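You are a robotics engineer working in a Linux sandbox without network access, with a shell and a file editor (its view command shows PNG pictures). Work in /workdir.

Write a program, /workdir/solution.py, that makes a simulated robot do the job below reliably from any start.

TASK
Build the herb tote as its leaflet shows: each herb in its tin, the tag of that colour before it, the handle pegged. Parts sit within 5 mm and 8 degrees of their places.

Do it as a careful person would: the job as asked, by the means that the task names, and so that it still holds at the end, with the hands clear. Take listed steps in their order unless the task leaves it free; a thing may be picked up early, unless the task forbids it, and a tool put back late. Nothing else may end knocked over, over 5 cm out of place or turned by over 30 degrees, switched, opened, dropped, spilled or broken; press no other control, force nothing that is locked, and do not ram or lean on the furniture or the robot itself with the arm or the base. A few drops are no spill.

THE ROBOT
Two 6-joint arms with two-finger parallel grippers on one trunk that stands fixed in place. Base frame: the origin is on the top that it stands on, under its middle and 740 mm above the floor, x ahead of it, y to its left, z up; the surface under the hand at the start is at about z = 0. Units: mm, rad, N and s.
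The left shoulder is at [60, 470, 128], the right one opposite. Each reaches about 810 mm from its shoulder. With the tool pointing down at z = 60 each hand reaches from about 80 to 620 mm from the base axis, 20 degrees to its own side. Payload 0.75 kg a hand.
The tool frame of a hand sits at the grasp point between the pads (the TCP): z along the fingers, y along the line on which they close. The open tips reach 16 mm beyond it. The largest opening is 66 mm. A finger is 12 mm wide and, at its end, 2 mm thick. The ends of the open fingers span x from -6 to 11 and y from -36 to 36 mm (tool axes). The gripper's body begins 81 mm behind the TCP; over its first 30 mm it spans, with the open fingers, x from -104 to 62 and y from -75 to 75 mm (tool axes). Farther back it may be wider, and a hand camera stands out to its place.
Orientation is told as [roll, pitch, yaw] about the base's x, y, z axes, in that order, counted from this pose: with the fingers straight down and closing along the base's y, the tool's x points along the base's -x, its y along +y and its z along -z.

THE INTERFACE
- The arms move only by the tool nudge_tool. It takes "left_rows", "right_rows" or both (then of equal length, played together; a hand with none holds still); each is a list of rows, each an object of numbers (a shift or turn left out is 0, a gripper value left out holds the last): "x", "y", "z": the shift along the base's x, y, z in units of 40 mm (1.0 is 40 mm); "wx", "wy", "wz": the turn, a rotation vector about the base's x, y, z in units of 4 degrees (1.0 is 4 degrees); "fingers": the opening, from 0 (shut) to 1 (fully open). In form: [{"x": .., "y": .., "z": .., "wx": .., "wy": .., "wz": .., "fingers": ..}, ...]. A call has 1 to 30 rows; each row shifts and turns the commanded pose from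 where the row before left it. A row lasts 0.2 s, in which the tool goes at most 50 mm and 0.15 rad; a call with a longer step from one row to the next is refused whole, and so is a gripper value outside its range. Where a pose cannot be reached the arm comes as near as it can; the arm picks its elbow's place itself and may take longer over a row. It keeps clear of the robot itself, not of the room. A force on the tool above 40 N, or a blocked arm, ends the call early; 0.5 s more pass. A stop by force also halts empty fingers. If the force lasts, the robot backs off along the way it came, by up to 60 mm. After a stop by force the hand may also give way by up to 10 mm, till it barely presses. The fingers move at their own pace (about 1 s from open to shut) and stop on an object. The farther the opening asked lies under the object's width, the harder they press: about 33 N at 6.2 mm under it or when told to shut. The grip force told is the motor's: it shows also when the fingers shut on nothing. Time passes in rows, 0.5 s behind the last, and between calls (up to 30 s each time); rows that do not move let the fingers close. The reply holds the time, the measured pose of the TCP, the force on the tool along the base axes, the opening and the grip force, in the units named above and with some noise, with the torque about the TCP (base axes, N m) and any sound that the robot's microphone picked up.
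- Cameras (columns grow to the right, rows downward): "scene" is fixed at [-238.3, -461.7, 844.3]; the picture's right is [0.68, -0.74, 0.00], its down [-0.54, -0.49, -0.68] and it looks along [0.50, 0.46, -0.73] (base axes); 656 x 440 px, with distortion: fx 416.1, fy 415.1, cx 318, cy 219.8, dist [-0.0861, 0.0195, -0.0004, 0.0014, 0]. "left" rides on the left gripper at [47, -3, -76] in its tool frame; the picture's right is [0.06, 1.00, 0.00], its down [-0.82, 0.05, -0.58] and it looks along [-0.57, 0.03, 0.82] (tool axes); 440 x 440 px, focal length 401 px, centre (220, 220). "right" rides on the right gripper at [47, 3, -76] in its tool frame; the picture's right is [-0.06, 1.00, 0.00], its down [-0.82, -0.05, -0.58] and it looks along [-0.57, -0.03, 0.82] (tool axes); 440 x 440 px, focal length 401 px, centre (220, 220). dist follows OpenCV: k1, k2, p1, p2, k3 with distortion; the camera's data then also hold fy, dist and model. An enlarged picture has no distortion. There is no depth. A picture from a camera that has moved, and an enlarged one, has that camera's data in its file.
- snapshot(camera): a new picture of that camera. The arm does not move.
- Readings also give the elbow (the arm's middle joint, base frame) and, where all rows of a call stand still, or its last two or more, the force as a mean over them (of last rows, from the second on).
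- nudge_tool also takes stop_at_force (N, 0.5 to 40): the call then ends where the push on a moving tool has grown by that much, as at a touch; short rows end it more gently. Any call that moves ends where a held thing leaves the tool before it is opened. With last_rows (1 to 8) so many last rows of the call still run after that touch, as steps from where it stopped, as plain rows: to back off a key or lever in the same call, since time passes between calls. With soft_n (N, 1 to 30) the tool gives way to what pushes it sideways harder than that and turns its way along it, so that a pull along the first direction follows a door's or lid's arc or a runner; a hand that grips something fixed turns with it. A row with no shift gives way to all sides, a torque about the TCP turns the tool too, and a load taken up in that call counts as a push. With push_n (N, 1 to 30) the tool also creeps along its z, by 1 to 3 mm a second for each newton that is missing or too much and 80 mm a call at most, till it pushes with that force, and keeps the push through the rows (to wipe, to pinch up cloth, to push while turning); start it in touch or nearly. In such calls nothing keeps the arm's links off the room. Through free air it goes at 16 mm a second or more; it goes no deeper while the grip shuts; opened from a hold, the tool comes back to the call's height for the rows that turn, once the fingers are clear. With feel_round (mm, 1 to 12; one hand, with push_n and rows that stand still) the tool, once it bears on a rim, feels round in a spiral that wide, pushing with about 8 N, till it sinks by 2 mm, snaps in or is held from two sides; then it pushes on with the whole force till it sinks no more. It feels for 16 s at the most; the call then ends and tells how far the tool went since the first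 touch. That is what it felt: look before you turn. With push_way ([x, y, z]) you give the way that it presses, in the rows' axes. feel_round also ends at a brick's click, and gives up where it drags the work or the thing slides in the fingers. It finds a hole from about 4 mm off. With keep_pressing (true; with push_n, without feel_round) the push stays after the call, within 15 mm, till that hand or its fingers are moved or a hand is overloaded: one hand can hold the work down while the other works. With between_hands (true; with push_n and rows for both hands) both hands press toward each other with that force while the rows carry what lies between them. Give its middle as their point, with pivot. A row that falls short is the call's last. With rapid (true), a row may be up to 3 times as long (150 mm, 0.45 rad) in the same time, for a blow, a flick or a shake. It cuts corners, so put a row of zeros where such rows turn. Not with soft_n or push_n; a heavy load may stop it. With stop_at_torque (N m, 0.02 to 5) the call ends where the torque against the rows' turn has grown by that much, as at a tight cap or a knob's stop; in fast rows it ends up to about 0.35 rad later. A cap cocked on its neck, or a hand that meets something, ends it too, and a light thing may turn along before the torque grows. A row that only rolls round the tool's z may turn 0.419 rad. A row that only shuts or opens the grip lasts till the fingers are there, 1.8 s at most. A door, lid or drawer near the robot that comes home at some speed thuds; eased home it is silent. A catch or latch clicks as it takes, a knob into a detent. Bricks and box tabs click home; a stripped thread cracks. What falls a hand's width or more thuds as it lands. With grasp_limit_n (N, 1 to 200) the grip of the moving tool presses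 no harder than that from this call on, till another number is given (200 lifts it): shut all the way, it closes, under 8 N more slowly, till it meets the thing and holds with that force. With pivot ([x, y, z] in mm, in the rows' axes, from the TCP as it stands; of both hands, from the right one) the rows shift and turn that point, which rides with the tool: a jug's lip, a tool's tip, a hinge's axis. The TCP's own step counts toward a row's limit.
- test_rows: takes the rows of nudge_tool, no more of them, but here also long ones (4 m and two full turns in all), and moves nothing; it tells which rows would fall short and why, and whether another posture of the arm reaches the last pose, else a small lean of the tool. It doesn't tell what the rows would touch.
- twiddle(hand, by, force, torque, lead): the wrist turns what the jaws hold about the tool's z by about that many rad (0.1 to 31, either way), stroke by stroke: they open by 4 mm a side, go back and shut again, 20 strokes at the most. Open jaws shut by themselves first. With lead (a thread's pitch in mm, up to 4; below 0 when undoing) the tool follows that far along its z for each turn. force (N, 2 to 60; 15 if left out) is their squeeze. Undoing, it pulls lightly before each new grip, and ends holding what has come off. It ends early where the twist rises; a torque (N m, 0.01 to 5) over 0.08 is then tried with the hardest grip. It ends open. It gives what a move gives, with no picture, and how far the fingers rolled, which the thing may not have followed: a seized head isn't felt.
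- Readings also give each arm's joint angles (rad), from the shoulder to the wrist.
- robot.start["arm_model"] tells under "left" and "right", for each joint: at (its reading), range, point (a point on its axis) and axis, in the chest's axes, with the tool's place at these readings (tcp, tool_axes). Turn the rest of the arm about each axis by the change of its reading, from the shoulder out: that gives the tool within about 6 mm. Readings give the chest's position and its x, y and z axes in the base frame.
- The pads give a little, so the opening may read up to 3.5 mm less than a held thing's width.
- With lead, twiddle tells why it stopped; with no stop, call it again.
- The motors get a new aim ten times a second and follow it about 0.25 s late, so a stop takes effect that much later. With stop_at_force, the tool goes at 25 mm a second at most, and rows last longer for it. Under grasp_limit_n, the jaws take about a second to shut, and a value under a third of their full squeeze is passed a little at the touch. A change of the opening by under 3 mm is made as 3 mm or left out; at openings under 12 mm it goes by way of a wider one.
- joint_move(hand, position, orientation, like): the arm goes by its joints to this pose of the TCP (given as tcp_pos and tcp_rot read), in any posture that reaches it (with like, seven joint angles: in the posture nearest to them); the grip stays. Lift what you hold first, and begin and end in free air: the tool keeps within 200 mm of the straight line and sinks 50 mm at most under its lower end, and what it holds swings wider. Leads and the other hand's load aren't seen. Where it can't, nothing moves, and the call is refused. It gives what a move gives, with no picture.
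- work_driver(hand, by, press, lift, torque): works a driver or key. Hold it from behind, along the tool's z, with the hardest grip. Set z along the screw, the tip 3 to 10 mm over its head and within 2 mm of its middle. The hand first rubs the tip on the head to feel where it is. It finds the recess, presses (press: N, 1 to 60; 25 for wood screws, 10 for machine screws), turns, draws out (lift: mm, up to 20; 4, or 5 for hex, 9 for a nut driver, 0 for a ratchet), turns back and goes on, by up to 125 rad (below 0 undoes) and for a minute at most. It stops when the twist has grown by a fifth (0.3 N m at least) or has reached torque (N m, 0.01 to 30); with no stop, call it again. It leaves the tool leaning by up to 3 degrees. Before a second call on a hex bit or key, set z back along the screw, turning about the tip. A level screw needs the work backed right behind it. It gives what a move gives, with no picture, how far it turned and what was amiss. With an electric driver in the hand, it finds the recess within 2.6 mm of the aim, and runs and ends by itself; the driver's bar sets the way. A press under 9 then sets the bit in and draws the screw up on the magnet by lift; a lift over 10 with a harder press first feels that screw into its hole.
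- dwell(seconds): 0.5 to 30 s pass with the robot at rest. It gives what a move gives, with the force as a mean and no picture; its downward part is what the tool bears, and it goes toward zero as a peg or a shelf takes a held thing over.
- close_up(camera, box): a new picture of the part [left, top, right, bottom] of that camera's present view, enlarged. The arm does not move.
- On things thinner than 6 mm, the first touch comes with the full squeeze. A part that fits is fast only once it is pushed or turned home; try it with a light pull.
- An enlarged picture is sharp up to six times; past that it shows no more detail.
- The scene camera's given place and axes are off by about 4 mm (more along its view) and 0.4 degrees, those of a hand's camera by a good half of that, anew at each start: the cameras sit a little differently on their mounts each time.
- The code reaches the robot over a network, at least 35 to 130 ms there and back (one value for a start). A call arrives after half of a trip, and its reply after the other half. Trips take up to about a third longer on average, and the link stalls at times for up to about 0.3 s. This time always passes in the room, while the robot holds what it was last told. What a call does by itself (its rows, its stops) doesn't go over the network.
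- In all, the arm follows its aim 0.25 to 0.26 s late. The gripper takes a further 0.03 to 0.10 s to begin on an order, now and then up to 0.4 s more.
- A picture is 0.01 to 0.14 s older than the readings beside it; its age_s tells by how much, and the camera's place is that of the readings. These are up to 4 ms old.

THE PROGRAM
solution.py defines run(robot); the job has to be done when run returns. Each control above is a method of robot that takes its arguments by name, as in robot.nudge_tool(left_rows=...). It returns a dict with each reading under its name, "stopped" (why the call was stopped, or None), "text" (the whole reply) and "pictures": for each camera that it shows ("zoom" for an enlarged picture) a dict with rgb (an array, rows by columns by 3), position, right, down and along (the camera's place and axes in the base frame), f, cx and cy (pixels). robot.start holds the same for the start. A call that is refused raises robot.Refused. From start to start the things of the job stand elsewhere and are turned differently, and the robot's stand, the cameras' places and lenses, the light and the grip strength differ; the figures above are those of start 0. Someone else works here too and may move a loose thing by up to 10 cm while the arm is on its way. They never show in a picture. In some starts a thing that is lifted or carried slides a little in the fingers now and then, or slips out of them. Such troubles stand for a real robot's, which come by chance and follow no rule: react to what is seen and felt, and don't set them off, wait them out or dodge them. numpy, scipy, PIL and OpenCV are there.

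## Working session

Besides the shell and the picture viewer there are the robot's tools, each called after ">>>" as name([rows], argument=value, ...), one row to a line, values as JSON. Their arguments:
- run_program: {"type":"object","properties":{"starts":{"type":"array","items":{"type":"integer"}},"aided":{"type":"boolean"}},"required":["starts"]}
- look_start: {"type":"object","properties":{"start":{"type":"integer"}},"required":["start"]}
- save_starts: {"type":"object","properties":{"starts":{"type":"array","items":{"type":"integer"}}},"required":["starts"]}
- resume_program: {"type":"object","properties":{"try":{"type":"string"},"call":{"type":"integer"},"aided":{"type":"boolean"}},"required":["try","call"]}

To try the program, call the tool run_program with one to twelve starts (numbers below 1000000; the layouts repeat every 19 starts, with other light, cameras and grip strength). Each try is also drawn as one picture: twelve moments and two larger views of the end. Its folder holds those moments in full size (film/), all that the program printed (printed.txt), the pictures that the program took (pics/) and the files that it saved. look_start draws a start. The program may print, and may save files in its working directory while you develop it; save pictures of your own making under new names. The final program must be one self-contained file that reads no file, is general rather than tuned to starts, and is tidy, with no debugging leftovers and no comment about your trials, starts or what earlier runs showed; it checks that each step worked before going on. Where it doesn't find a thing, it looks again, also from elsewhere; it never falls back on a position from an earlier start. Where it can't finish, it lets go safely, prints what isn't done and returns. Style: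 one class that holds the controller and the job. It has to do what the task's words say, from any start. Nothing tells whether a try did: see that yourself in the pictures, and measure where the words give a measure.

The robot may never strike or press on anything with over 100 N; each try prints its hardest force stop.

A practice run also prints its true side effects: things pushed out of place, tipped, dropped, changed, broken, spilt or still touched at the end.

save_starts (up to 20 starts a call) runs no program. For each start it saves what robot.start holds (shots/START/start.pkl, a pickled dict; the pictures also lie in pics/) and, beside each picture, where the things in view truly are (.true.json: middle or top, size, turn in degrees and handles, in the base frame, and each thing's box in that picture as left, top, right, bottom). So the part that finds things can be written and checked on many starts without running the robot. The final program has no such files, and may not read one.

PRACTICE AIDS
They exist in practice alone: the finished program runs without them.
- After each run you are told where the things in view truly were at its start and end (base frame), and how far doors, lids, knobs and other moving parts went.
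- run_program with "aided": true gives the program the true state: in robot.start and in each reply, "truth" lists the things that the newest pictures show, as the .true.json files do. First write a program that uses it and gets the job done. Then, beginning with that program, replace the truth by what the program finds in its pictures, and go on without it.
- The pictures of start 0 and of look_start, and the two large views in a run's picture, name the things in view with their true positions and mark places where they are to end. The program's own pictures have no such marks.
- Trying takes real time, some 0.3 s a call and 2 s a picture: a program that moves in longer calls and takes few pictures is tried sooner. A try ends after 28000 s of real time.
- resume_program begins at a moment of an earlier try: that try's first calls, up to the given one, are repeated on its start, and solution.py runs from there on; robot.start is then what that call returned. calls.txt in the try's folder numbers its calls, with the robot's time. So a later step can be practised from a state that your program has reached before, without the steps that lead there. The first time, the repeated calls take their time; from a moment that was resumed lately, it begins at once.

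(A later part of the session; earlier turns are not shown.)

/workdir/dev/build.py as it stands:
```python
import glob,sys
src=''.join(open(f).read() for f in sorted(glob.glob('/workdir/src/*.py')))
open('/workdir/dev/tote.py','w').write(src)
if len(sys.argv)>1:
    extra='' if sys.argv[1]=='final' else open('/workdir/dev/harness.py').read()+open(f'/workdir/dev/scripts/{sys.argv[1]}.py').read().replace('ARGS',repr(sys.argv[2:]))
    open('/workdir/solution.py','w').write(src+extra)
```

```bash
cd /workdir; cat src/25_world.py src/50_plan.py
```

```text
    # ---------------------------------------------------------------- the world as solids

    def arm_solids(self, hand, q=None, opening=None):
        frames = self.links(hand, self.joints(hand) if q is None else q)
        return ([(hand, frames[link], solid) for link, solid in ARM_SOLIDS if link < 5]
                + hand_solids(frames[5], self.width[hand] if opening is None else opening))

    @staticmethod
    def fixed_solids():
        return ([("trunk", np.eye(4), solid) for solid in TRUNK]
                + [("foot", pose(SHOULDER[hand] * [1, 1, 0]), solid) for hand in HANDS for solid in FOOT])

    def part_solids(self, without=()):
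        return [(name, self.where(name), solid) for name, part in self.parts.items()
                if name not in without for solid in part.shape.solids]

    def where(self, name):
        for hand, hold in self.held.items():
            if hold.name == name:
                return self.tool(hand) @ hold.grip
        return self.parts[name].pose

    def obstacles(self, hand, without=(), other_arm=True):
        """All that this arm has to keep clear of, apart from what it holds."""
        without = list(without) + ([self.held[hand].name] if hand in self.held else [])
        room = [("room", np.eye(4), solid) for solid in [TABLE] + self.room]
        return gather(self.part_solids(without) + self.fixed_solids() + room
                      + (self.arm_solids(OTHER[hand]) if other_arm else []))

    def load(self, hand):
        hold = self.held.get(hand)
        return apply(hold.grip, self.parts[hold.name].shape.dots) if hold else None

    def clearance(self, hand, q, world, balls, enough=25.0):
        """The least gap of the arm, at each set of joint angles, to the world and to itself."""
        frames = self.links(hand, np.atleast_2d(q))
        near = apply(frames[5], balls[:, :3])
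        arm = [(apply(frames[link], part[:, :3]), part[:, 3] + 4) for link, part in ARM_BALLS[2:] if link < 5]
        points = np.concatenate([near] + [at for at, _ in arm], 1)
        gap = gaps(world, points, np.concatenate([balls[:, 3]] + [radius for _, radius in arm]), enough)
        for link, length, radius in ((1, 300, 42), (2, 235, 30)):
            local = apply(inverse(frames[link]), near)
            local[..., 2] -= np.clip(local[..., 2], 0, length)
            gap = np.minimum(gap, 3 * ((np.linalg.norm(local, axis=-1) - balls[:, 3]).min(1) - radius + 4))
        return gap

    def route(self, hand, goal, world, balls):
        """Joint waypoints to a goal through free air, or None. Trees grow from both ends, ever closer to things."""
        reach = SWING + 0.6 * max(0.0, np.linalg.norm(balls[:, :3], axis=1).max() - 150)
        ends = np.array([self.joints(hand), goal])
        at_ends, margin = self.clearance(hand, ends, world, balls), 18.0

        def free_share(a, b):
            """How much of each straight way between two postures is free."""
            a, b = np.broadcast_arrays(a, b)
            counts, done = np.ceil(np.abs(b - a) @ reach / 18 + 1e-6), np.zeros(len(a))
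            rows = np.arange(len(a))
            while len(rows):
                shares = np.minimum((done[rows, None] + np.arange(1, 7)) / counts[rows, None], 1)
                q = (a[rows, None] + shares[..., None] * (b - a)[rows, None]).reshape(-1, 6)
                needed = np.minimum(margin, (at_ends - 1 + 0.08 * np.abs(q[:, None] - ends) @ reach).min(1))
                steps = (self.clearance(hand, q, world, balls, margin + 1) > needed).reshape(-1, 6).cumprod(1).sum(1)
                done[rows] += steps
                rows = rows[(steps == 6) & (done[rows] < counts[rows])]
            return np.minimum(done / counts, 1)

        def grow(tree, targets):
            """Extends a tree toward targets. Gives the new nodes' numbers and how far each got."""
            near = np.linalg.norm((tree.nodes - targets[:, None]) * reach, axis=-1).argmin(1)
            shares = free_share(tree.nodes[near], targets)[:, None]
            tree.nodes = np.vstack([tree.nodes, tree.nodes[near] + shares * (targets - tree.nodes[near])])
            tree.parents += list(near)
            return np.arange(-len(targets), 0) + len(tree.nodes), shares[:, 0]

        def branch(tree, node):
            return [tree.nodes[node]] + (branch(tree, tree.parents[node]) if node else [])

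        def shortened(path):
            path, kept = np.vstack([np.linspace(a, b, 3)[:2] for a, b in zip(path, path[1:])] + [path[-1]]), [0]
            while kept[-1] < len(path) - 1:
                whole = np.flatnonzero(free_share(path[kept[-1]], path[kept[-1] + 1:]) == 1)
                kept.append(kept[-1] + 1 + whole.max(initial=0))
            return path[kept]

        trees = [Record(nodes=end[None], parents=[0]) for end in ends]
        if free_share(ends[:1], ends[1:]) == 1:
            return ends[1:]
        for turn in range(90):
            tree, other, margin = trees[turn % 2], trees[1 - turn % 2], max(8.0, min(18.0, 21 - turn / 3))
            q = tree.nodes[self.random.integers(len(tree.nodes), size=30)]
            shifted = pose(self.random.normal(size=(15, 3)) * 45 + 35 * Z) @ self.tool(hand, q[:15]) @ pose(-15 * Z)
            q = np.vstack([self.solve(hand, shifted), q[15:] + self.random.normal(size=(15, 6)) * 45 / np.maximum(reach, 130)])
            q = self.random.permutation(q[self.leeway(hand, q) > 0.03])[:16]
            fresh, shares = grow(tree, q)
            fresh = fresh[np.argsort(-shares)[:8]]
            met, shares = grow(other, tree.nodes[fresh])
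            if (shares == 1).any():
                path = branch(tree, fresh[shares.argmax()])[::-1] + branch(other, met[shares.argmax()])[1:]
                return shortened(shortened(path[::2 * (turn % 2) - 1])[::-1])[1:]
        return None

    def travel(self, hand, goal):
        """Goes to a set of joint angles through free air, slower where it is tight. Tells whether it got there."""
        world, balls = self.obstacles(hand), hand_balls(self.width[hand], self.load(hand))
        path = self.route(hand, goal, world, balls)
        if path is None:
            return False
        path = np.vstack([np.linspace(a, b, int(np.abs(b - a) @ SWING / 30) + 2)[1:]
                          for a, b in zip([self.joints(hand), *path], path)])
        gap = np.pad(self.clearance(hand, path, world, balls), 2, "edge")
        return self.follow(hand, path, np.clip(1.7 * np.min([gap[k:k + len(path)] for k in range(5)], 0), 14, 40))

    # ---------------------------------------------------------------- planning

    def seat(self, name):
        """The pose in which a part belongs, as its base stands now."""
        place = PLACES[name]
        frames = [self.where(base) @ pose(place.feature) for base in place.base]
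        if len(frames) == 2:
            along, middle = unit(frames[1][:3, 3] - frames[0][:3, 3]), (frames[0][:3, 3] + frames[1][:3, 3]) / 2
            across, foot = unit(np.cross(Z, along)), np.mean([self.where(base)[:3, 3] for base in place.base], 0)
            upright = middle - np.cross(across, Z) * (np.cross(across, Z) @ (middle - foot))
            frames = [pose(upright, np.c_[along, across, np.cross(along, across)])]
        return frames[0] @ pose(place.at)

    def goal(self, name):
        """The poses in which a part may end, and the ways there as moves of those poses."""
        place, seat = PLACES[name], self.seat(name)
        ways = [Record(moves=seat @ way.moves @ inverse(seat), cost=way.cost) for way in place.ways]
        return Record(seats=seat @ place.turns, ways=ways)

    def parking(self, name):
        """A goal on free patches of the table, where a part lies as it does now or, if held, as it is apt to."""
        model, world = self.parts[name].shape, self.obstacles("left", [name], other_arm=False)
        turn = spin(model.rests[-1 if name in BOARDS else 0][0]) if self.holder_of(name) else self.where(name)[:3, :3]
        dots = (model.dots[::len(model.dots) // 60 + 1] - model.middle) @ turn.T
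        lift = -((model.corners - model.middle) @ turn[2]).min()
        frames = pose(self.random.uniform((*PARKING[0], lift), (*PARKING[1], lift), (2500, 3)), about(Z, np.arange(2500)))
        dots, world.planes[world.high[:, 2] <= 0, :, 3] = apply(frames, dots), 1e6
        room = gaps(world, dots, 0, 60.0) - 999 * ((dots[..., :2] < PARKING[0]) | (dots[..., :2] > PARKING[1])).any((1, 2))
        best = np.argsort(0.04 * np.linalg.norm(frames[:, :3, 3] - self.middle(name), axis=1) - room)[:14]
        require((room[best] > 6).any(), "there is no room to set it down")
        return Record(seats=frames[best[room[best] > 6]] @ pose(rotation=turn) @ pose(-model.middle),
                      ways=[Record(moves=pose(np.outer((50, 20, drop), Z)), cost=drop) for drop in (2, 6)])

    def strain(self, hand, q):
        """How awkward postures are: stretched, folded, straight at the wrist or near a limit."""
        leeway = self.leeway(hand, q)
        excess = np.stack([1.0 - q[..., 2], q[..., 2] - 2.3, 0.7 - q[..., 4], 0.6 - 2 * leeway]) / 0.3
        return np.where(leeway > 0.07, (np.maximum(excess, 0) ** 2).sum(0), np.inf)

    def effort(self, hand, world, stops, widths):
        """What it costs to pass through stops, each given as tool poses and the fingers' play about the part."""
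        postures = [self.solve(hand, tools) for tools, _ in stops]
        cost, least = np.max([self.strain(hand, q) for q in postures], 0), np.full(len(widths), 14.0)
        for q, (_, play) in zip(postures, stops):
            for width in np.unique(widths):
                rows = np.flatnonzero(np.isfinite(cost) & (widths == width) & (least > 1))
                if len(rows):
                    balls = hand_balls(min(width + play, FULL_OPENING))
                    least[rows] = np.minimum(least[rows], self.clearance(hand, q[rows], world, balls, 14))
        return np.where(least > 1, cost + 32 / np.maximum(least, 1) ** 2, np.inf)

    def workspace(self, hand, name):
        """What a hand has to keep clear of at close quarters with a part."""
        world = self.obstacles(hand, [name], other_arm=False)
        world.planes[np.isin(world.owners, [herb for herb in HERBS if herb in self.built]), :, 3] += LEAVES_GIVE
        return world

    def pickings(self, hand, name, grasps):
        """For each grasp: the cost of picking the part up that way, and the play to open the fingers by."""
        world, tools = self.workspace(hand, name), self.where(name) @ grasps.tool
        costs = []
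        for play in PLAYS:
            stops = [(tools @ pose(-back * Z), play) for back in (0, 18, STANDOFF + grasps.depth[0])]
            costs.append(self.effort(hand, world, stops + [(pose(LIFT * Z) @ tools, 0)], grasps.span) + 128 / play ** 2)
        return np.min(costs, 0) + grasps.cost, np.array(PLAYS)[np.argmin(costs, 0)]

    def placings(self, hand, name, grasps, goal):
        """For each grasp: the cost of setting the part in its place, with the numbers of the best way and seat."""
        world, count = self.workspace(hand, name), len(grasps.tool)
        tools, widths = (goal.seats[:, None] @ grasps.tool).reshape(-1, 4, 4), np.tile(grasps.span, len(goal.seats))
        keys = (tools.reshape(-1, 16) @ np.cos(np.arange(16)) + widths).round(4)
        _, first, back = np.unique(keys, return_index=True, return_inverse=True)
        costs = []
        for way in goal.ways:
            stops = [(way.moves[-1] @ tools[first] @ pose(-away * Z), RELEASE)
                     for away in (0, 18, RETREAT + grasps.depth[0])]
            stops += [(move @ tools[first], 0) for move in way.moves[:-1]]
            costs.append(self.effort(hand, world, stops, widths[first])[back] + way.cost)
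        costs = np.reshape(costs, (-1, count))
        return costs.min(0) + grasps.cost, np.divmod(costs.argmin(0), len(goal.seats))

    def crowding(self, grasp, others):
        """What it costs a second hand to take each of some grasps while the first holds, and then leaves, the part."""
        poses = [(grasp.tool @ pose(-back * Z), grasp.span + RELEASE) for back in (0, 20, RETREAT)] + [(grasp.tool, grasp.width)]
        world, least = gather([entry for each in poses for entry in hand_solids(*each)]), np.full(len(others.tool), 14.0)
        dots = np.vstack([apply(tool, hand_balls(opening)[:2 * len(FINGER_DOTS), :3]) for tool, opening in poses])
        wide = others.span + PLAYS[0]
        for back, openings in [(0, others.width)] + [(back, wide) for back in (0, 12, 30, STANDOFF)]:
            tools, rows = others.tool @ pose(-back * Z), np.flatnonzero(least > 2.5)
            least[rows] = np.minimum(least[rows], hand_gaps(world, tools[rows], openings[rows], 14))
            for opening in np.unique(openings[least > 2.5]) if back == 0 else ():
                rows = np.flatnonzero((least > 2.5) & (openings == opening))
                fingers = gather(hand_solids(np.eye(4), opening)[-2 * len(FINGER):])
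                least[rows] = np.minimum(least[rows], gaps(fingers, apply(inverse(tools[rows]), dots), 0, 14))
        return np.where(least > 2.5, 70 / np.maximum(least, 1) ** 2, np.inf)

    def meeting(self, name, giver, given, taken):
        """The cost and the part's pose of the best handover between two grasps, high over the table."""
        taker, count, model = OTHER[giver], 1500, self.parts[name].shape
        turns = Rotation.random(count, random_state=2).as_matrix()
        if len(model.outline) and model.size[0] > 30:
            turns = spin(self.random.normal(size=(count, 3)) * (0.25, 0.25, 0)) @ about(Z, np.arange(count))
        middle = (given.tool[:3, 3] + taken.tool[:3, 3]) / 2
        frames = pose(self.random.uniform((200, -110, 270), (420, 110, 430), (count, 3)), turns) @ pose(-middle)
        stops = [(hand, frames @ grasp.tool @ pose(-back * Z)) for hand, grasp in ((giver, given), (taker, taken))
                 for back in (0, STANDOFF)]
        postures = [self.solve(hand, tools) for hand, tools in stops]
        cost = sum(self.strain(hand, q) for (hand, _), q in zip(stops, postures)) / 2
        cost += 6 * np.linalg.norm(((model.middle - middle) @ turns.transpose(0, 2, 1))[:, :2], axis=1) / 100
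        world = self.obstacles(giver, [name], other_arm=False)
        for k in np.argsort(cost)[:25]:
            if not np.isfinite(cost[k]):
                break
            load = apply(inverse(given.tool), model.dots)
            links = gather(self.arm_solids(giver, postures[0][k])[:7] + self.arm_solids(giver, postures[1][k])[:7])
            taking = np.array([postures[2][k], postures[3][k]])
            if min(self.clearance(giver, postures[0][k], world, hand_balls(given.width, load)).min(),
                   self.clearance(taker, taking, world, hand_balls(FULL_OPENING)).min(),
                   self.clearance(taker, taking, links, hand_balls(FULL_OPENING)).min()) > 20:
                return cost[k], frames[k]
        return np.inf, None

    def best_few(self, costs, count):
        """The cheapest rows, with chance deciding between much alike ones."""
        rows = np.argsort(costs + 0.7 * self.random.random(len(costs)))[:count]
        return rows[np.isfinite(costs[rows])]

    def plan(self, name, goal):
        """The cheapest chain of (hand, grasp) that takes a part from where it is to its goal, or None."""
        grasps, holder = grasps_of(kind_of(name)), self.holder_of(name)
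        ends = {hand: self.placings(hand, name, grasps, goal)[0] for hand in HANDS}
        chains = []
        for hand in [holder] if holder else HANDS:
            if holder:
                firsts, costs = self.present_grasp(hand), np.zeros(1)
                last = self.placings(hand, name, firsts, goal)[0]
            else:
                firsts, last = Record(**vars(grasps)), ends[hand] - grasps.cost
                costs, firsts.play = self.pickings(hand, name, grasps)
            k = np.argmin(costs + last)
            chains.append(Record(cost=costs[k] + last[k], steps=[(hand, chosen_rows(firsts, k))], done=True))
            chains += [Record(cost=costs[k], steps=[(hand, chosen_rows(firsts, k))], done=False)
                       for k in self.best_few(costs, 8)]
        best = min((chain for chain in chains if chain.done), key=lambda chain: chain.cost)
        chains = [chain for chain in chains if not chain.done]
        for _ in range(2):
            finished, onward = [], []
            for chain in sorted(chains, key=lambda chain: chain.cost)[:24]:
                taker = OTHER[chain.steps[-1][0]]
                if chain.cost + HANDOVER + min(ends[hand].min() for hand in HANDS) >= best.cost:
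                    break
                rows = np.r_[self.best_few(ends[taker], 90), self.best_few(0.15 * grasps.cost, 70)]
                crowding = chain.cost + HANDOVER + self.crowding(chain.steps[-1][1], chosen_rows(grasps, rows))
                for group, costs in ((finished, crowding + ends[taker][rows]), (onward, crowding + grasps.cost[rows])):
                    group += [Record(cost=costs[k], steps=chain.steps + [(taker, chosen_rows(grasps, rows[k]))])
                              for k in self.best_few(costs, 4)]
            for chain in sorted(finished, key=lambda chain: chain.cost)[:20]:
                chain.meetings = []
                for (giver, given), (_, taken) in zip(chain.steps, chain.steps[1:]):
                    cost, frame = self.meeting(name, giver, given, taken) if chain.cost < best.cost else (0, None)
                    chain.cost, chain.meetings = chain.cost + cost, chain.meetings + [frame]
                best = chain if chain.cost < best.cost else best
            chains = onward
        return best if np.isfinite(best.cost) else None

    def holder_of(self, name):
        return next((hand for hand, hold in self.held.items() if hold.name == name), None)

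    def present_grasp(self, hand):
        hold = self.held[hand]
        return Record(tool=inverse(hold.grip)[None], cost=np.zeros(1),
                      **{key: np.array([getattr(hold.grasp, key)]) for key in ("width", "span", "depth")})
```

```bash
cd /workdir; cat src/60_handle.py src/70_job.py
```

```text
    # ---------------------------------------------------------------- taking and passing

    def approach(self, hand, tool):
        """Travels to a tool pose, with the other hand out of the way."""
        self.rest(OTHER[hand])
        require(any(self.travel(hand, self.solve(hand, tool)) for _ in range(2)), "no free way was found")

    def advance(self, hand, goal, way):
        """Goes one way to a tool pose, in steps so short that a touch stays light. Tells how far it fell short."""
        short, before = (goal - self.tool(hand))[:3, 3] @ way, np.inf
        while 1 < short < before - 2:
            self.glide(hand, pose(-max(short - 8, 0) * way) @ goal, 6, learn=0)
            short, before = (goal - self.tool(hand))[:3, 3] @ way, short
        return short

    def grasp(self, name, hand, grasp):
        """Shuts a hand on a part, steering by its own camera. Draws back if that fails."""
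        def tool_at(back):
            return self.where(name) @ grasp.tool @ pose(-back * Z)

        opening, tips = min(grasp.span + getattr(grasp, "play", PLAYS[0]), FULL_OPENING), 12 * Z[None]
        start = tool_at(STANDOFF + grasp.depth)
        self.set_fingers(hand, min(opening, self.width[hand]))
        self.approach(hand, start)
        self.set_fingers(hand, opening)
        try:
            for back in np.linspace(STANDOFF + grasp.depth, 20, 3 if grasp.depth else 2):
                self.glide(hand, tool_at(back))
                self.settle(hand, tool_at(back), tips, 1.5, 3)
                body, views = self.tracked(name), [self.look(hand)]
                self.fit([body], views)
                require(body.support > 0.35 if body.seen > 20 else self.colour_fits(name, views), "it has moved")
                if body.support > 0.45 and body.seen > 12:
                    self.note(name, body.pose)
            self.settle(hand, tool_at(20), tips, 0.8, 4, tool_at(0)[:3, 2])
            require(self.advance(hand, tool_at(0), tool_at(0)[:3, 2]) < 4, "the fingers met something")
            self.settle(hand, tool_at(0), tips, 1.0, 3)
            self.set_fingers(hand, 0, GRIP.get(kind_of(name).split()[-1], 200))
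            require(abs(self.width[hand] + 1 - grasp.width) < min(5, 0.5 * grasp.width + 0.5), "the fingers missed it")
        except RuntimeError:
            self.set_fingers(hand, opening)
            self.glide(hand, start)
            raise
        return Record(name=name, grip=inverse(self.tool(hand)) @ self.where(name), grasp=grasp, width=self.width[hand])

    def let_go(self, hand):
        """Opens a hand, as wide as there is room, and draws it back."""
        hold = self.held[hand]
        self.relax(hand)
        self.parts[hold.name].pose = self.where(hold.name)
        openings = hold.grasp.span + RELEASE + np.array([10, 5, 0])
        room = hand_gaps(self.obstacles(hand), np.array([self.tool(hand)] * 3), openings)
        del self.held[hand]
        self.set_fingers(hand, openings[np.argmax(np.minimum(room, 5))])
        self.glide(hand, self.tool(hand) @ pose(-(RETREAT + hold.grasp.depth) * Z))

    def check_hold(self, hand):
        hold = self.held[hand]
        if self.width[hand] < max(hold.width - 6, 0.4 * hold.width):
            self.parts[hold.name].pose = pose((20 - self.middle(hold.name)[2]) * Z) @ self.where(hold.name)
            del self.held[hand]
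            self.set_fingers(hand, hold.grasp.width)
            require(False, "it slipped out of the fingers")

    def pick(self, name, hand, grasp):
        self.held[hand] = self.grasp(name, hand, grasp)
        self.glide(hand, pose(LIFT * Z) @ self.tool(hand))
        self.check_hold(hand)

    def hand_over(self, name, taker, grasp, frame):
        giver = OTHER[taker]
        self.approach(giver, frame @ inverse(self.held[giver].grip))
        self.check_hold(giver)
        require(self.measure([name], self.observe([name], self.middle(name)[None], 0.4)), "it was lost from sight")
        self.held[taker] = self.grasp(name, taker, grasp)
        self.let_go(giver)
        self.check_hold(taker)

    def carry(self, name, goal):
        """Picks a part up, unless it is held, and passes it on till a hand can take it to its goal. Gives that hand."""
        chain = self.plan(name, goal)
        require(chain, "no way to hold it was found")
        hand, grasp = chain.steps[0]
        if hand not in self.held:
            self.pick(name, hand, grasp)
        for number, (hand, grasp) in enumerate(chain.steps[1:]):
            self.hand_over(name, hand, grasp, chain.meetings[number])
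        return hand

    # ---------------------------------------------------------------- placing

    def best_placing(self, name, hand, goal):
        """The numbers of the way and the seat that suit a part as it sits in the fingers."""
        cost, (way, seat) = self.placings(hand, name, self.present_grasp(hand), goal)
        require(np.isfinite(cost[0]), "it sat badly in the fingers")
        return way[0], seat[0]

    def set_aside(self, name):
        goal = self.parking(name)
        hand = self.carry(name, goal)
        way, seat = self.best_placing(name, hand, goal)
        tools = goal.ways[way].moves @ goal.seats[seat] @ inverse(self.held[hand].grip)
        self.approach(hand, tools[0])
        self.check_hold(hand)
        self.advance(hand, tools[-1], -Z)
        self.let_go(hand)

    def put(self, name, hand):
        """Carries a part to its place in the tote, fits it in and lets go. Backs out if it will not go in."""
        place, hold = PLACES[name], self.held[hand]
        for _ in range(3):
            way, turn = self.best_placing(name, hand, self.goal(name))
            way, hold.grip = place.ways[way], hold.grip @ inverse(place.turns[turn])
            self.approach(hand, self.seat(name) @ way.moves[0] @ inverse(hold.grip))
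            if self.line_up(name, hand, way.stages[0].spots, 1.0) < 8:
                break
        for number, stage in enumerate(way.stages):
            try:
                require(any(self.insert(name, hand, stage, spread) for spread in (0.4, 0.6, 0.8, 1, 1.3, 1)),
                        "it would not go in")
            except RuntimeError:
                for move in way.moves[4 * number + 1::-1]:
                    self.glide(hand, self.seat(name) @ move @ inverse(hold.grip), 10, learn=0)
                raise
        if name == "handle":
            self.shuffle(hand)
        self.let_go(hand)
        if name != "handle":
            self.parts[name].pose = self.seat(name)

    def line_up(self, name, hand, spots, error, loose=0 * Z):
        """Measures a held part against its base, to so small an error. Tells how much they were off."""
        def offset():
            return inverse(self.seat(name)) @ self.where(name)

        self.check_hold(hand)
        before, names = offset(), [name, *PLACES[name].base]
        views = self.observe(names, apply(self.where(name), spots), error, loose)
        require(name in self.measure(names + ["floor"], views), "it was lost from sight")
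        return np.linalg.norm(step_between(before, offset()) * np.repeat([1, 60], 3))

    def insert(self, name, hand, stage, spread):
        """One try at a stage of a part's way: measures, pecks at each opening and pushes. Tells whether it went in."""
        place, hold = PLACES[name], self.held[hand]
        back, size = (self.seat(name) @ stage.start)[:3, :3] @ stage.back, np.abs(stage.spots).max() + 30

        def tool_at(distance, aside=0 * Z, turn=0.0):
            stray = pose(distance * stage.back, about(stage.back, turn))
            return pose(aside) @ self.seat(name) @ stage.start @ stray @ inverse(hold.grip)

        def shifts():
            """Where the part's spots are, from where they belong."""
            return apply(self.where(name), stage.spots) - apply(self.seat(name) @ stage.start, stage.spots)

        def heights(board=None):
            """How far the part's spots have yet to go, as the cameras see it; against a board, as that leans now."""
            self.check_hold(hand)
            views = self.glance(self.surroundings(name, apply(self.where(name), stage.spots)))
            seen = self.measure([name, *place.base, "floor"], views)
            sway = 0 if board is None else self.lean(board) * (self.seat(name)[:3, 0] @ back) if board in seen else -99
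            return shifts() @ back - sway

        for _ in range(3):
            self.glide(hand, tool_at(stage.hover))
            self.settle(hand, tool_at(stage.hover), apply(hold.grip, stage.spots), 2, 4, back)
            if self.line_up(name, hand, stage.spots, 0.15 + 0.25 * place.play, back) < 6:
                break
        aside, give, stand = 0 * Z, LEAN * bool(stage.board), self.seat(name)[:3, 3]
        for mouth in stage.mouths:
            for peck in range(5):
                stray = spread * min(peck, 2) / 2 * self.random.normal(size=4)
                self.peck(hand, tool_at(mouth, aside + np.cross(back, stray[:3]), stray[3] / size),
                          apply(hold.grip, stage.spots), back, 0.5 * place.play)
                found = np.cross(np.cross(back, shifts().mean(0)), back)
                if ((shifts() @ back).mean() < mouth - 3.2
                        and self.advance(hand, tool_at(mouth - 5 - give, found), -back) < 2.5 + give):
                    ahead = heights(stage.board)
                    if ahead.max() < mouth - 2 and np.ptp(ahead) < 6:
                        aside = np.cross(np.cross(back, shifts().mean(0)), back) / 2
                        break
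                    if len(ahead) > 2:
                        caught = np.linalg.lstsq(stage.spots, ahead - ahead.mean())[0]
                        aside = aside - 0.9 * self.seat(name)[:3, :3] @ unit(caught)
            else:
                return False
        for distance in [*(np.arange(mouth - 35, stage.end + 10, -25) if stage.board else ()), *[stage.end - 1] * 3]:
            short, ahead = self.advance(hand, tool_at(distance, aside), -back), heights()
            if ahead.max() < stage.end + 2.5 or short > 4 or np.linalg.norm(self.seat(name)[:3, 3] - stand) > 12:
                break
        return ahead.max() < stage.end + 4

    def peck(self, hand, tool, spots, back, within):
        """Takes spots of a held part from just before to a little beyond where they are at a tool pose.

        Joints stick and slip, so where one of them alone moves the spots nearly that way, the others hold still.
        """
        q, spot = self.solve(hand, tool), apply(tool, spots.mean(0))
        jacobian = self.jacobian(hand, q, spot)
        rates = back @ jacobian[:3]
        shares = np.abs(rates) / np.linalg.norm(jacobian.T * np.repeat([1, 80], 3), axis=1)
        alone = np.eye(6)[shares.argmax()] / rates[shares.argmax()]
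        step = alone if shares.max() > 0.9 else np.linalg.solve(jacobian, np.r_[back, 0 * Z])
        gate = self.tool(hand, q + 4.5 * step)
        self.glide(hand, gate, 8)
        self.settle(hand, gate, spots, within, 9, unit(jacobian[:3] @ step))
        ahead = (apply(self.tool(hand), spots.mean(0)) - spot) @ back
        self.follow(hand, [self.joints(hand) - (ahead + 6.5) * step], 4, learn=0)

    # ---------------------------------------------------------------- the handle between its boards

    def lean(self, board):
        """How far an end board's hole is, along the tote, from where it would be upright."""
        return apply(inverse(self.seat("handle")) @ self.where(board), HOLE_Z * Z)[0] - PLACES[board].at[0]

    def unevenness(self):
        """How far each end of the handle is from standing out of its board as it should."""
        shift = apply(inverse(self.seat("handle")), self.middle("handle"))[0]
        return shift - np.array([self.lean(board) for board in BOARDS])

    def shuffle(self, hand):
        """Works the threaded handle to and fro in ever shorter strokes, which leaves the boards upright and it centred."""
        def tool_at(shift):
            return self.seat("handle") @ pose((shift, 0, 1.25)) @ inverse(self.held[hand].grip)

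        for _ in range(3):
            self.line_up("handle", hand, PEG_HOLES, 0.5)
            for shift in STROKES if np.abs(self.unevenness()).max() > 1.2 else ():
                self.glide(hand, tool_at(shift), 8, learn=0)
            self.settle(hand, tool_at(0), apply(self.held[hand].grip, PEG_HOLES), 1.0, 3)
            if np.abs(self.unevenness()).max() <= 1.2:
                break

    # ---------------------------------------------------------------- the job

    def take_stock(self):
        """Calibrates on the leaflet, then finds the parts and what else stands on the table."""
        self.rise()
        leaflet = self.leaflet_pictures()
        if not self.calibrate(leaflet):
            leaflet += self.leaflet_pictures()
            require(self.calibrate(leaflet), "the leaflet was not found")
        views = self.table_pictures()
        self.learn_light(leaflet, views)
        self.locate_floor(views)
        for name in SEARCH_ORDER:
            carried = {"stand": "board", "rack": "slat"}.get(name)
            spots = [self.middle(other) for other in self.parts if kind_of(other) == carried]
            self.find(name, views, np.mean(spots, 0) if spots else None, 50)
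        self.room = [self.leaflet, self.wall] + OUTSKIRTS
        self.room += self.strangers(views)

    def locate_floor(self, views):
        require(self.find("floor", views), "the floor was not found")
        self.level(views)

    def misfit(self, name):
        """How far a part is from its place: the shift of its middle, and its turn."""
        model, seats = self.parts[name].shape, self.seat(name) @ PLACES[name].turns
        frame = self.where(name)
        turns = np.linalg.norm(step_between(seats, frame)[:, 3:], axis=1)
        turn = np.arccos(min(1, seats[0, :3, 2] @ frame[:3, 2])) if len(model.outline) else turns.min()
        return np.linalg.norm(self.middle(name) - apply(seats[turns.argmin()], model.middle)), turn

    def fits(self, name):
        shift, turn = self.misfit(name)
        return shift < 3.8 and turn < 0.1

    def is_home(self, name):
        names = [name, *PLACES[name].base]
        views = self.observe(names[name in HERBS:], self.key_spots(name), 0.5)
        if name in HERBS:
            return names[1] in self.measure(names[1:] + ["floor"], views) and self.fits(name) and self.colour_fits(name, views)
        return name in self.measure(names + ["floor"], views) and self.fits(name)

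    def in_the_way(self, name):
        """The loose tags and pegs that lie on a part or where it belongs."""
        corners = self.parts[name].shape.corners
        outline = convex(box(*np.c_[corners.min(0), corners.max(0)]))
        world = gather([(None, frame, outline) for frame in (self.where(name), self.seat(name))])
        return [other for other in TAGS + PEGS if other in self.parts and other not in self.built + [name]
                and gaps(world, apply(self.where(other), self.parts[other].shape.dots), 0) < 1]

    def clear_away(self, name):
        self.locate(name)
        self.set_aside(name)

    def install(self, name):
        """One try at getting a part into its place, from wherever it is."""
        if not self.holder_of(name):
            self.locate(name)
            for other in self.in_the_way(name) if name not in TAGS + PEGS else ():
                self.attempt(self.clear_away, other)
                self.empty_hands()
        if self.holder_of(name) or not self.fits(name):
            self.put(name, self.carry(name, self.goal(name)))
        self.built.append(name)
        if not self.is_home(name):
            self.built.remove(name)
            require(False, "it did not come to rest in its place")

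    def attempt(self, action, name):
        """Tells whether an action on a part went through, and notes the trouble if not."""
        try:
            action(name)
            return True
        except (RuntimeError, self.robot.Refused) as trouble:
            self.troubles[name] = str(trouble)
            return False

    def empty_hands(self):
        """Sets down what the hands hold: on a free patch or, failing that, right where they are."""
        for hand in HANDS:
            if hand in self.held and not self.attempt(self.set_aside, self.held[hand].name):
                for holder in list(self.held):
                    self.advance(holder, pose(-400 * Z) @ self.tool(holder), -Z)
                    self.let_go(holder)

    def do_step(self, names):
        """Installs the parts of one step of the leaflet, giving each several turns. Tells whether all are in."""
        for name in names * 5:
            if name not in self.built:
                if not self.attempt(self.install, name) and self.holder_of(name):
                    self.attempt(self.install, name)
                self.empty_hands()
        return all(name in self.built for name in names)

    def build(self):
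        self.take_stock()
        for names in STEPS:
            if not self.do_step(names):
                break
        for hand in HANDS:
            self.rest(hand)
        for name in PLACES:
            if name not in self.built:
                print(f"Not in its place: {name} ({self.troubles.get(name, 'an earlier step is not done')}).")


def run(robot):
    ToteBuilder(robot).build()
```

```bash
cd /workdir; cat src/55_track.py; cat dev/harness.py dev/scripts/h.py dev/scripts/b.py
```

```text
    # ---------------------------------------------------------------- keeping track of the parts

    def glance(self, points):
        """Pictures of some points by all the cameras that face them as they stand."""
        return [view for view in (self.look_at(camera, points) for camera in self.mount) if view]

    def visit(self, hand, q, points):
        """The picture, if any, that an empty hand gets of some points from a posture."""
        if not self.travel(hand, q):
            return []
        self.set_fingers(hand, FULL_OPENING)
        return [view for view in [self.look_at(hand, points)] if view]

    def free_hands(self, spot):
        return sorted((hand for hand in HANDS if hand not in self.held), key=lambda hand: -SIDE[hand] * spot[1])

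    def surroundings(self, name, spots):
        corners = apply(self.where(name), self.parts[name].shape.corners)
        corners = corners[np.linalg.norm(corners - spots[:, None], axis=-1).min(0) < 240]
        return np.vstack([corners] + [spot + box(*[(-40, 40)] * 3) for spot in spots])

    def insight(self, view, names, worlds, spots):
        """How firmly a view fixes a part, or the first against the others, at each spot: inverse covariances."""
        firm = []
        for name, world in zip(names, worlds):
            points, _, across = self.edges_seen(self.parts[name].shape, self.where(name), view, world)
            weight = 1 / (1 + ((points - spots[:, None]) ** 2).sum(-1) / 45 ** 2)
            firm.append(np.einsum("sn,na,nb->sab", weight, across, across) + 1e-3 * np.eye(3))
        doubt = np.linalg.inv(firm[0]) + (np.linalg.inv(sum(firm[1:])) if firm[1:] else 0)
        return np.linalg.inv(doubt + 0.3 ** 2 * np.eye(3))

    def observe(self, names, spots, error, loose=0 * Z):
        """Pictures from as many places as it takes to measure a part, or one against others, with so small an error."""
        region, squash = self.surroundings(names[0], spots), np.eye(3) - 0.7 * np.outer(loose, loose)
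        centre, near = (region.min(0) + region.max(0)) / 2, np.clip(1.15 * np.linalg.norm(np.ptp(region, axis=0)), 180, 400)

        def doubt(known):
            return np.sqrt(np.linalg.eigvalsh(squash @ np.linalg.inv(known) @ squash)[:, -1].mean())

        def gain(view):
            return self.insight(view, names, [self.blockers(view, [name]) for name in names], spots)

        views = self.glance(region)
        known = sum(map(gain, views), np.tile(np.eye(3) / 9, (len(spots), 1, 1)))
        for hand in self.free_hands(centre):
            if doubt(known) < error:
                break
            postures, lens = self.vantages(hand, centre, near, near + 170)[:36], self.view_of(hand, self.lens[hand])
            worlds = [self.obstacles(hand, [name]) for name in names]
            gains = [self.insight(Record(**{**vars(lens), "pose": eye}), names, worlds, spots)
                     for eye in self.tool(hand, postures) @ self.mount[hand]]
            for _ in range(min(3, len(gains))):
                costs = [doubt(known + more) for more in gains] + 3e-5 * np.abs(postures - self.joints(hand)) @ SWING
                best = np.argmin(costs)
                if doubt(known) < error or doubt(known + gains[best]) > 0.95 * doubt(known):
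                    break
                gains[best] = 0
                for view in self.visit(hand, postures[best], region):
                    views.append(view)
                    known = known + gain(view)
            if len(self.held) < 1 and doubt(known) > 2 * error:
                self.rest(hand)
            else:
                break
        return views

    def tracked(self, name, leeway=1.0):
        """A part as a body to be fitted, with the doubt that goes with how it is held or rests."""
        hand, model = self.holder_of(name), self.parts[name].shape
        size = model.size.max()
        if hand:
            tool, lever = self.tool(hand), np.linalg.norm((self.load(hand) - 11 * Z)[:, ::2], axis=1).max()
            tilt = min(0.07, 3 / size + 0.005)
            body = self.body(name, self.where(name), np.array([2, 1.2, 2]), [tilt, min(0.15, 6 / lever), tilt])
            body.pivot, body.doubt = apply(tool, 11 * Z), np.kron(np.eye(2), tool[:3, :3]) @ body.doubt
        elif name in BOARDS and name in self.built:
            body = self.body(name, self.where(name), 1.2, 0.008)
            body.pivot, hinge = body.pose[:3, 3], body.pose[:3, 1]
            body.doubt[3:, 3:] += 0.028 * np.outer(hinge, hinge)
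        else:
            tilt = 2.5 / size if name != "floor" else 0.003
            body = self.body(name, self.where(name), 1.5, np.array([tilt, tilt, 2.5 / size]))
        if name == "handle" or hand and name in SLATS:
            body.doubt[:3, :3] += 3 * np.outer(body.pose[:3, 0], body.pose[:3, 0])
        body.doubt *= leeway
        return body

    def note(self, name, frame, without=()):
        """Takes a measured pose for true. What is built moves with the floor."""
        hand = self.holder_of(name)
        if hand:
            self.held[hand].grip = inverse(self.tool(hand)) @ frame
        if name == "floor":
            for other in set(self.built) - set(without):
                self.parts[other].pose = frame @ inverse(self.where(name)) @ self.parts[other].pose
        self.parts[name].pose = frame

    def measure(self, names, views):
        """Updates the poses of parts from pictures. Gives the names of those that the pictures bear out."""
        best = None
        for leeway in (1, 2, 3.5):
            bodies = [self.tracked(name, leeway) for name in dict.fromkeys(names)]
            self.fit(bodies, views)
            supports = [body.support for body in bodies if body.seen > 12]
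            if best is None or sum(supports) - 0.015 * leeway > best[0]:
                best = sum(supports) - 0.015 * leeway, bodies
            if min(supports, default=1) > 0.6:
                break
        good = {body.name: body.pose for body in best[1] if body.support > 0.42 and body.seen > 12}
        for name, frame in good.items():
            self.note(name, frame, good)
        return set(good)

    def colour_shares(self, name, views):
        """How much of a part shows its colour in pictures: where it should be, and a little aside in each direction."""
        model, shown = self.parts[name].shape, []
        points = apply(self.where(name), model.core) + 14 * unit(box(*[(0, -1, 1)] * 3))[:, None]
        for view in views:
            pixels = self.project(view, points).round().astype(int)
            seen = ((pixels >= 0) & (pixels < view.size)).all((0, 2))
            seen[seen] = ~hidden(self.blockers(view, [name]), view.pose[:3, 3], points[0, seen], -2)
            shown.append(self.shows(view, model.colours)[pixels[:, seen, 1], pixels[:, seen, 0]])
        shown = np.hstack(shown)
        return shown.mean(1) if shown.shape[1] > 15 else None

    def colour_fits(self, name, views):
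        shares = self.colour_shares(name, views)
        return shares is None or shares[0] > max(0.4, 0.7 * shares.max())

    def look_round(self, centre, radius, count):
        """Pictures of a patch of the table, from sides as unlike as can be."""
        region, near = centre + box((-radius, radius), (-radius, radius), (-20, 20)), np.clip(2.6 * radius, 180, 400)
        views, ways = [view for view in [self.look_at("scene", region)] if view], [-Z]
        for hand in self.free_hands(centre):
            if len(ways) <= count:
                self.rest(OTHER[hand])
                postures, world = self.vantages(hand, centre, near, near + 110), self.obstacles(hand)
                eyes = (self.tool(hand, postures) @ self.mount[hand])[:, :3, 3]
                clear = [not hidden(world, eye, centre[None] + 45 * unit(eye - centre))[0] for eye in eyes]
                sides = unit(eyes - centre)
                fitness = np.where(clear & (sides[:, 2] > 0.4), 0.5 * sides[:, 2], -9) if len(eyes) else np.zeros(0)
                while len(ways) <= count and (fitness > 0).any():
                    best = np.argmax(fitness + np.linalg.norm(sides[:, None] - ways, axis=-1).min(1))
                    fitness[best], fresh = -9, self.visit(hand, postures[best], region)
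                    views, ways = views + fresh, ways + [sides[best]] * len(fresh)
        return views

    def find(self, name, views, centre=None, radius=0):
        """Searches pictures for a part, round a spot or all over the table. Tells whether it is there."""
        area = (TABLE_LOW, TABLE_HIGH) if centre is None else (centre[:2] - radius, centre[:2] + radius)
        body = self.search(name, views, area)
        if body is None or body.support < 0.46 or body.merit < 0.04:
            return False
        self.parts.setdefault(name, Record(shape=body.model, pose=body.pose))
        self.note(name, body.pose)
        return True

    def middle(self, name):
        return apply(self.where(name), self.parts[name].shape.middle)

    def key_spots(self, name):
        return apply(self.where(name), PEG_HOLES) if name == "handle" else self.middle(name)[None]

    def locate(self, name):
        """Makes sure where a loose part lies now, and searches ever wider if it is gone."""
        if name in self.parts:
            centre = self.middle(name)
            if name in TAGS and centre[2] < 60:
                if self.find(name, self.look_round(centre, 40, 4), centre, 20):
                    return
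            elif self.measure([name], self.observe([name], self.key_spots(name), 0.45)):
                return
            self.parts.pop(name)
            if self.find(name, self.look_round(centre, 130 + SHAPES[kind_of(name)].size[0] / 4, 6), centre, 140):
                return self.locate(name) if name in TAGS else None
        require(self.find(name, self.table_pictures(40)), "it was not found")


# ==================================================================== development harness
import os, pickle, time, traceback
np.set_printoptions(precision=1, suppress=True, linewidth=250)
START = int(os.getcwd().split('start')[-1].split('_')[0]) if 'start' in os.getcwd() else -1


def fmt(v):
    if isinstance(v, (float, np.floating)): return f'{v:.2f}'
    if isinstance(v, np.ndarray): return str(v[:3, 3]) if v.shape == (4, 4) else str(v) if v.size <= 6 else f'<{v.shape}>'
    if isinstance(v, Record): return ''
    if isinstance(v, (list, tuple)): return ','.join(v) if v and all(isinstance(x, str) for x in v) else f'#{len(v)}'
    return str(v)


class Dev(ToteBuilder):
    calls, depth, shots, truth, pictures, patience = 0, 0, 0, None, True, 8

    def say(s, *a):
        with open('log.txt', 'a') as f: print(f'{s.calls:4d} {time.process_time():4.0f} ' + ' ' * s.depth, *a, file=f)

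    def call(s, name, **k):
        r = super().call(name, **k); s.calls += 1; s.reply = r
        if r.get('truth'): s.truth = r['truth']
        odd = [l for l in r['text'].split('\n') if l.strip() and not l.startswith(('left_', 'right_', 'chest', 'time', 'stops so far')) and 'joints allow' not in l]
        if name != 'close_up' and (r.get('stopped') or odd): s.say('!!', name, r.get('stopped'), ' | '.join(odd)[:300])
        return r

    def keep(s, label):
        pickle.dump({k: v for k, v in vars(s).items() if k not in ('robot', 'reply')}, open(f'ck_{label.replace(" ", "_")}.pkl', 'wb')); s.say('CHECKPOINT', label, s.calls)

    @classmethod
    def load_from(cls, robot, path):
        s = object.__new__(cls); vars(s).update(pickle.load(open(path, 'rb'))); s.robot = robot; s.depth = s.trouble_count = 0
        for n, p in s.parts.items(): p.shape = SHAPES[kind_of(n)]
        return s

    def fit(s, bodies, views, worlds=None):
        before = [b.pose for b in bodies]
        r = super().fit(bodies, views, worlds)
        if worlds is None and hasattr(s, 'stocked'):
            s.shots += 1
            s.say(f'fit#{s.shots}', ''.join(v.camera[0] for v in views), ' '.join(
                f'[{b.name} s{b.support:.2f} n{b.seen} d{step_between(p @ pose(b.model.middle), b.pose @ pose(b.model.middle)) * np.repeat([1, 57.3], 3)}]' for b, p in zip(bodies, before)))
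            if r and s.pictures:
                ims = []
                for k, v in enumerate(r.views):
                    sc = 440 / v.rgb.shape[0]; im = cv2.resize(v.rgb[..., ::-1], None, fx=sc, fy=sc); m = r.marks.view == k
                    pts = np.zeros((0, 3)); 
                    for p, a in zip((s.project(v, r.marks.points[m]) + .5) * sc, r.agreement[m]): cv2.circle(im, (int(p[0]), int(p[1])), 1, (0, 255, 0) if a > .3 else (0, 0, 255), -1)
                    ims.append(im)
                os.makedirs('dbg', exist_ok=True); cv2.imwrite(f'dbg/{s.shots:03d}.jpg', np.hstack(ims), [1, 85])
        return r

    def set_fingers(s, hand, opening, squeeze=200):
        c = s.calls; super().set_fingers(hand, opening, squeeze)
        if s.calls > c and opening < 66: s.say('fingers', hand, round(float(opening), 1), '->', s.width[hand], s.reply[hand + '_finger_force'])

    def advance(s, hand, goal, way):
        r = super().advance(hand, goal, way)
        s.say(f'advance short {r:.1f} err', step_between(goal, s.tool(hand)) * np.repeat([1, 57.3], 3), 'F', np.array(s.reply.get(hand + '_contact_force', 0)), 'w', s.width[hand]); return r

    def peck(s, hand, tool, spots, back, within):
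        super().peck(hand, tool, spots, back, within)
        s.say('peck', *(apply(s.tool(hand), spots) - apply(tool, spots)), 'F', np.array(s.reply[hand + '_contact_force']))

    def attempt(s, action, name):
        ok = super().attempt(action, name)
        if not ok:
            s.say('TROUBLE', name, s.troubles[name]); s.trouble_count = getattr(s, 'trouble_count', 0) + 1
            if s.trouble_count < 7: print(s.calls, name, s.troubles[name])
            if s.trouble_count >= s.patience: raise SystemError('patience')
        elif action == s.install: s.keep(name)
        return ok

    def colour_shares(s, name, views):
        r = super().colour_shares(name, views); s.say('shares', name, r if r is None else f'{r[0]:.2f} {r.max():.2f} {r.mean():.2f}'); return r

    def plan(s, name, goal):
        c = super().plan(name, goal)
        s.say('plan', name, c and (round(float(c.cost), 1), [f"{h} w{g.width:.0f} at{apply(g.tool, np.array([2.5, 0, 11])).round()} z{g.tool[:3, 2]}" for h, g in c.steps])); return c

    def travel(s, hand, q):
        ok = super().travel(hand, q)
        if not ok: s.say('travel failed', hand, np.round(q, 2).tolist(), 'clear', s.clearance(hand, np.array([s.joints(hand), q]), s.obstacles(hand), hand_balls(s.width[hand], s.load(hand))))
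        return ok


def traced(name, short=False):
    def method(s, *a, **k):
        if not short: s.say('>', name, *map(fmt, a))
        s.depth += 1
        try: r = getattr(super(Dev, s), name)(*a, **k)
        finally: s.depth -= 1
        if short: s.say(name, *map(fmt, a[:1]), '=', fmt(r) if not isinstance(r, tuple) else ' '.join(map(fmt, r)))
        elif r is not None and not isinstance(r, Record): s.say('<', name, fmt(r))
        return r
    setattr(Dev, name, method)


for name_ in ('locate', 'pick', 'hand_over', 'put', 'insert', 'let_go', 'is_home', 'set_aside'): traced(name_)
for name_ in ('settle', 'misfit', 'find', 'line_up'): traced(name_, True)


def begin(robot, args):
    if args and args[0].endswith('.pkl'): return Dev.load_from(robot, '/workdir/runs/' + args[0])
    s = Dev(robot); s.take_stock(); s.stocked = True; s.keep('stock'); return s


def attempt(s, f, *a):
    try: f(*a); return True
    except RuntimeError as e: s.say('TROUBLE', e); print(*a, e)
    except Exception: s.say(traceback.format_exc()); print(traceback.format_exc()[-500:])


def state(s, hand, tag):
    h = apply(inverse(s.seat('handle')), s.middle('handle'))
    ends = apply(inverse(s.seat('handle')) @ s.where('handle'), PEG_HOLES); ends = ends[np.argsort(ends[:, 0])]
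    F = np.array(s.reply.get(hand + '_contact_force', [0, 0, 0])) if hand else 0
    s.say('STATE', tag, f'h {h[0]:.1f} lean', np.array([s.lean(b) for b in BOARDS]), 'ends', ends[:, 1:].ravel(), 'floor', s.where('floor')[:2, 3])


def shuffle(s, hand):
    tool_at = lambda x: s.seat("handle") @ pose((x, 0, 1.25)) @ inverse(s.held[hand].grip)
    s.keep('threaded')
    s.line_up("handle", hand, PEG_HOLES, 0.5); state(s, hand, 'first')
    for x in STROKES:
        s.glide(hand, tool_at(x), 8, learn=0)
        s.line_up("handle", hand, PEG_HOLES, 0.7); state(s, hand, x)
Dev.shuffle = shuffle


def run(robot):
    args = ARGS
    try:
        s = begin(robot, args)
        for names in (BOARDS, SLATS, ('handle',), PEGS):
            if not s.do_step(names): break
            if names[0] in ('handle', 'peg 1'): s.is_home('handle'); state(s, None, 'after ' + names[0])
        for hand in HANDS: s.rest(hand)
        print('left:', [n for n in BOARDS + SLATS + ('handle',) + PEGS if n not in s.built][:3], s.calls)
    except SystemError: print('gave up', s.calls)
    except Exception: print(traceback.format_exc()[-500:])


def run(robot):
    args = ARGS
    try:
        s = begin(robot, args)
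        for names in STEPS:
            if not s.do_step(names) or names[0] in args: break
        for hand in HANDS: s.rest(hand)
        print('left:', [n for n in PLACES if n not in s.built][:3], s.calls)
    except SystemError: print('gave up', s.calls)
    except Exception: print(traceback.format_exc()[-500:])
```

```bash
cd /workdir; python3 dev/build.py h && python3 -c "import ast;ast.parse(open('solution.py').read())"
```

```text
(no output)
```

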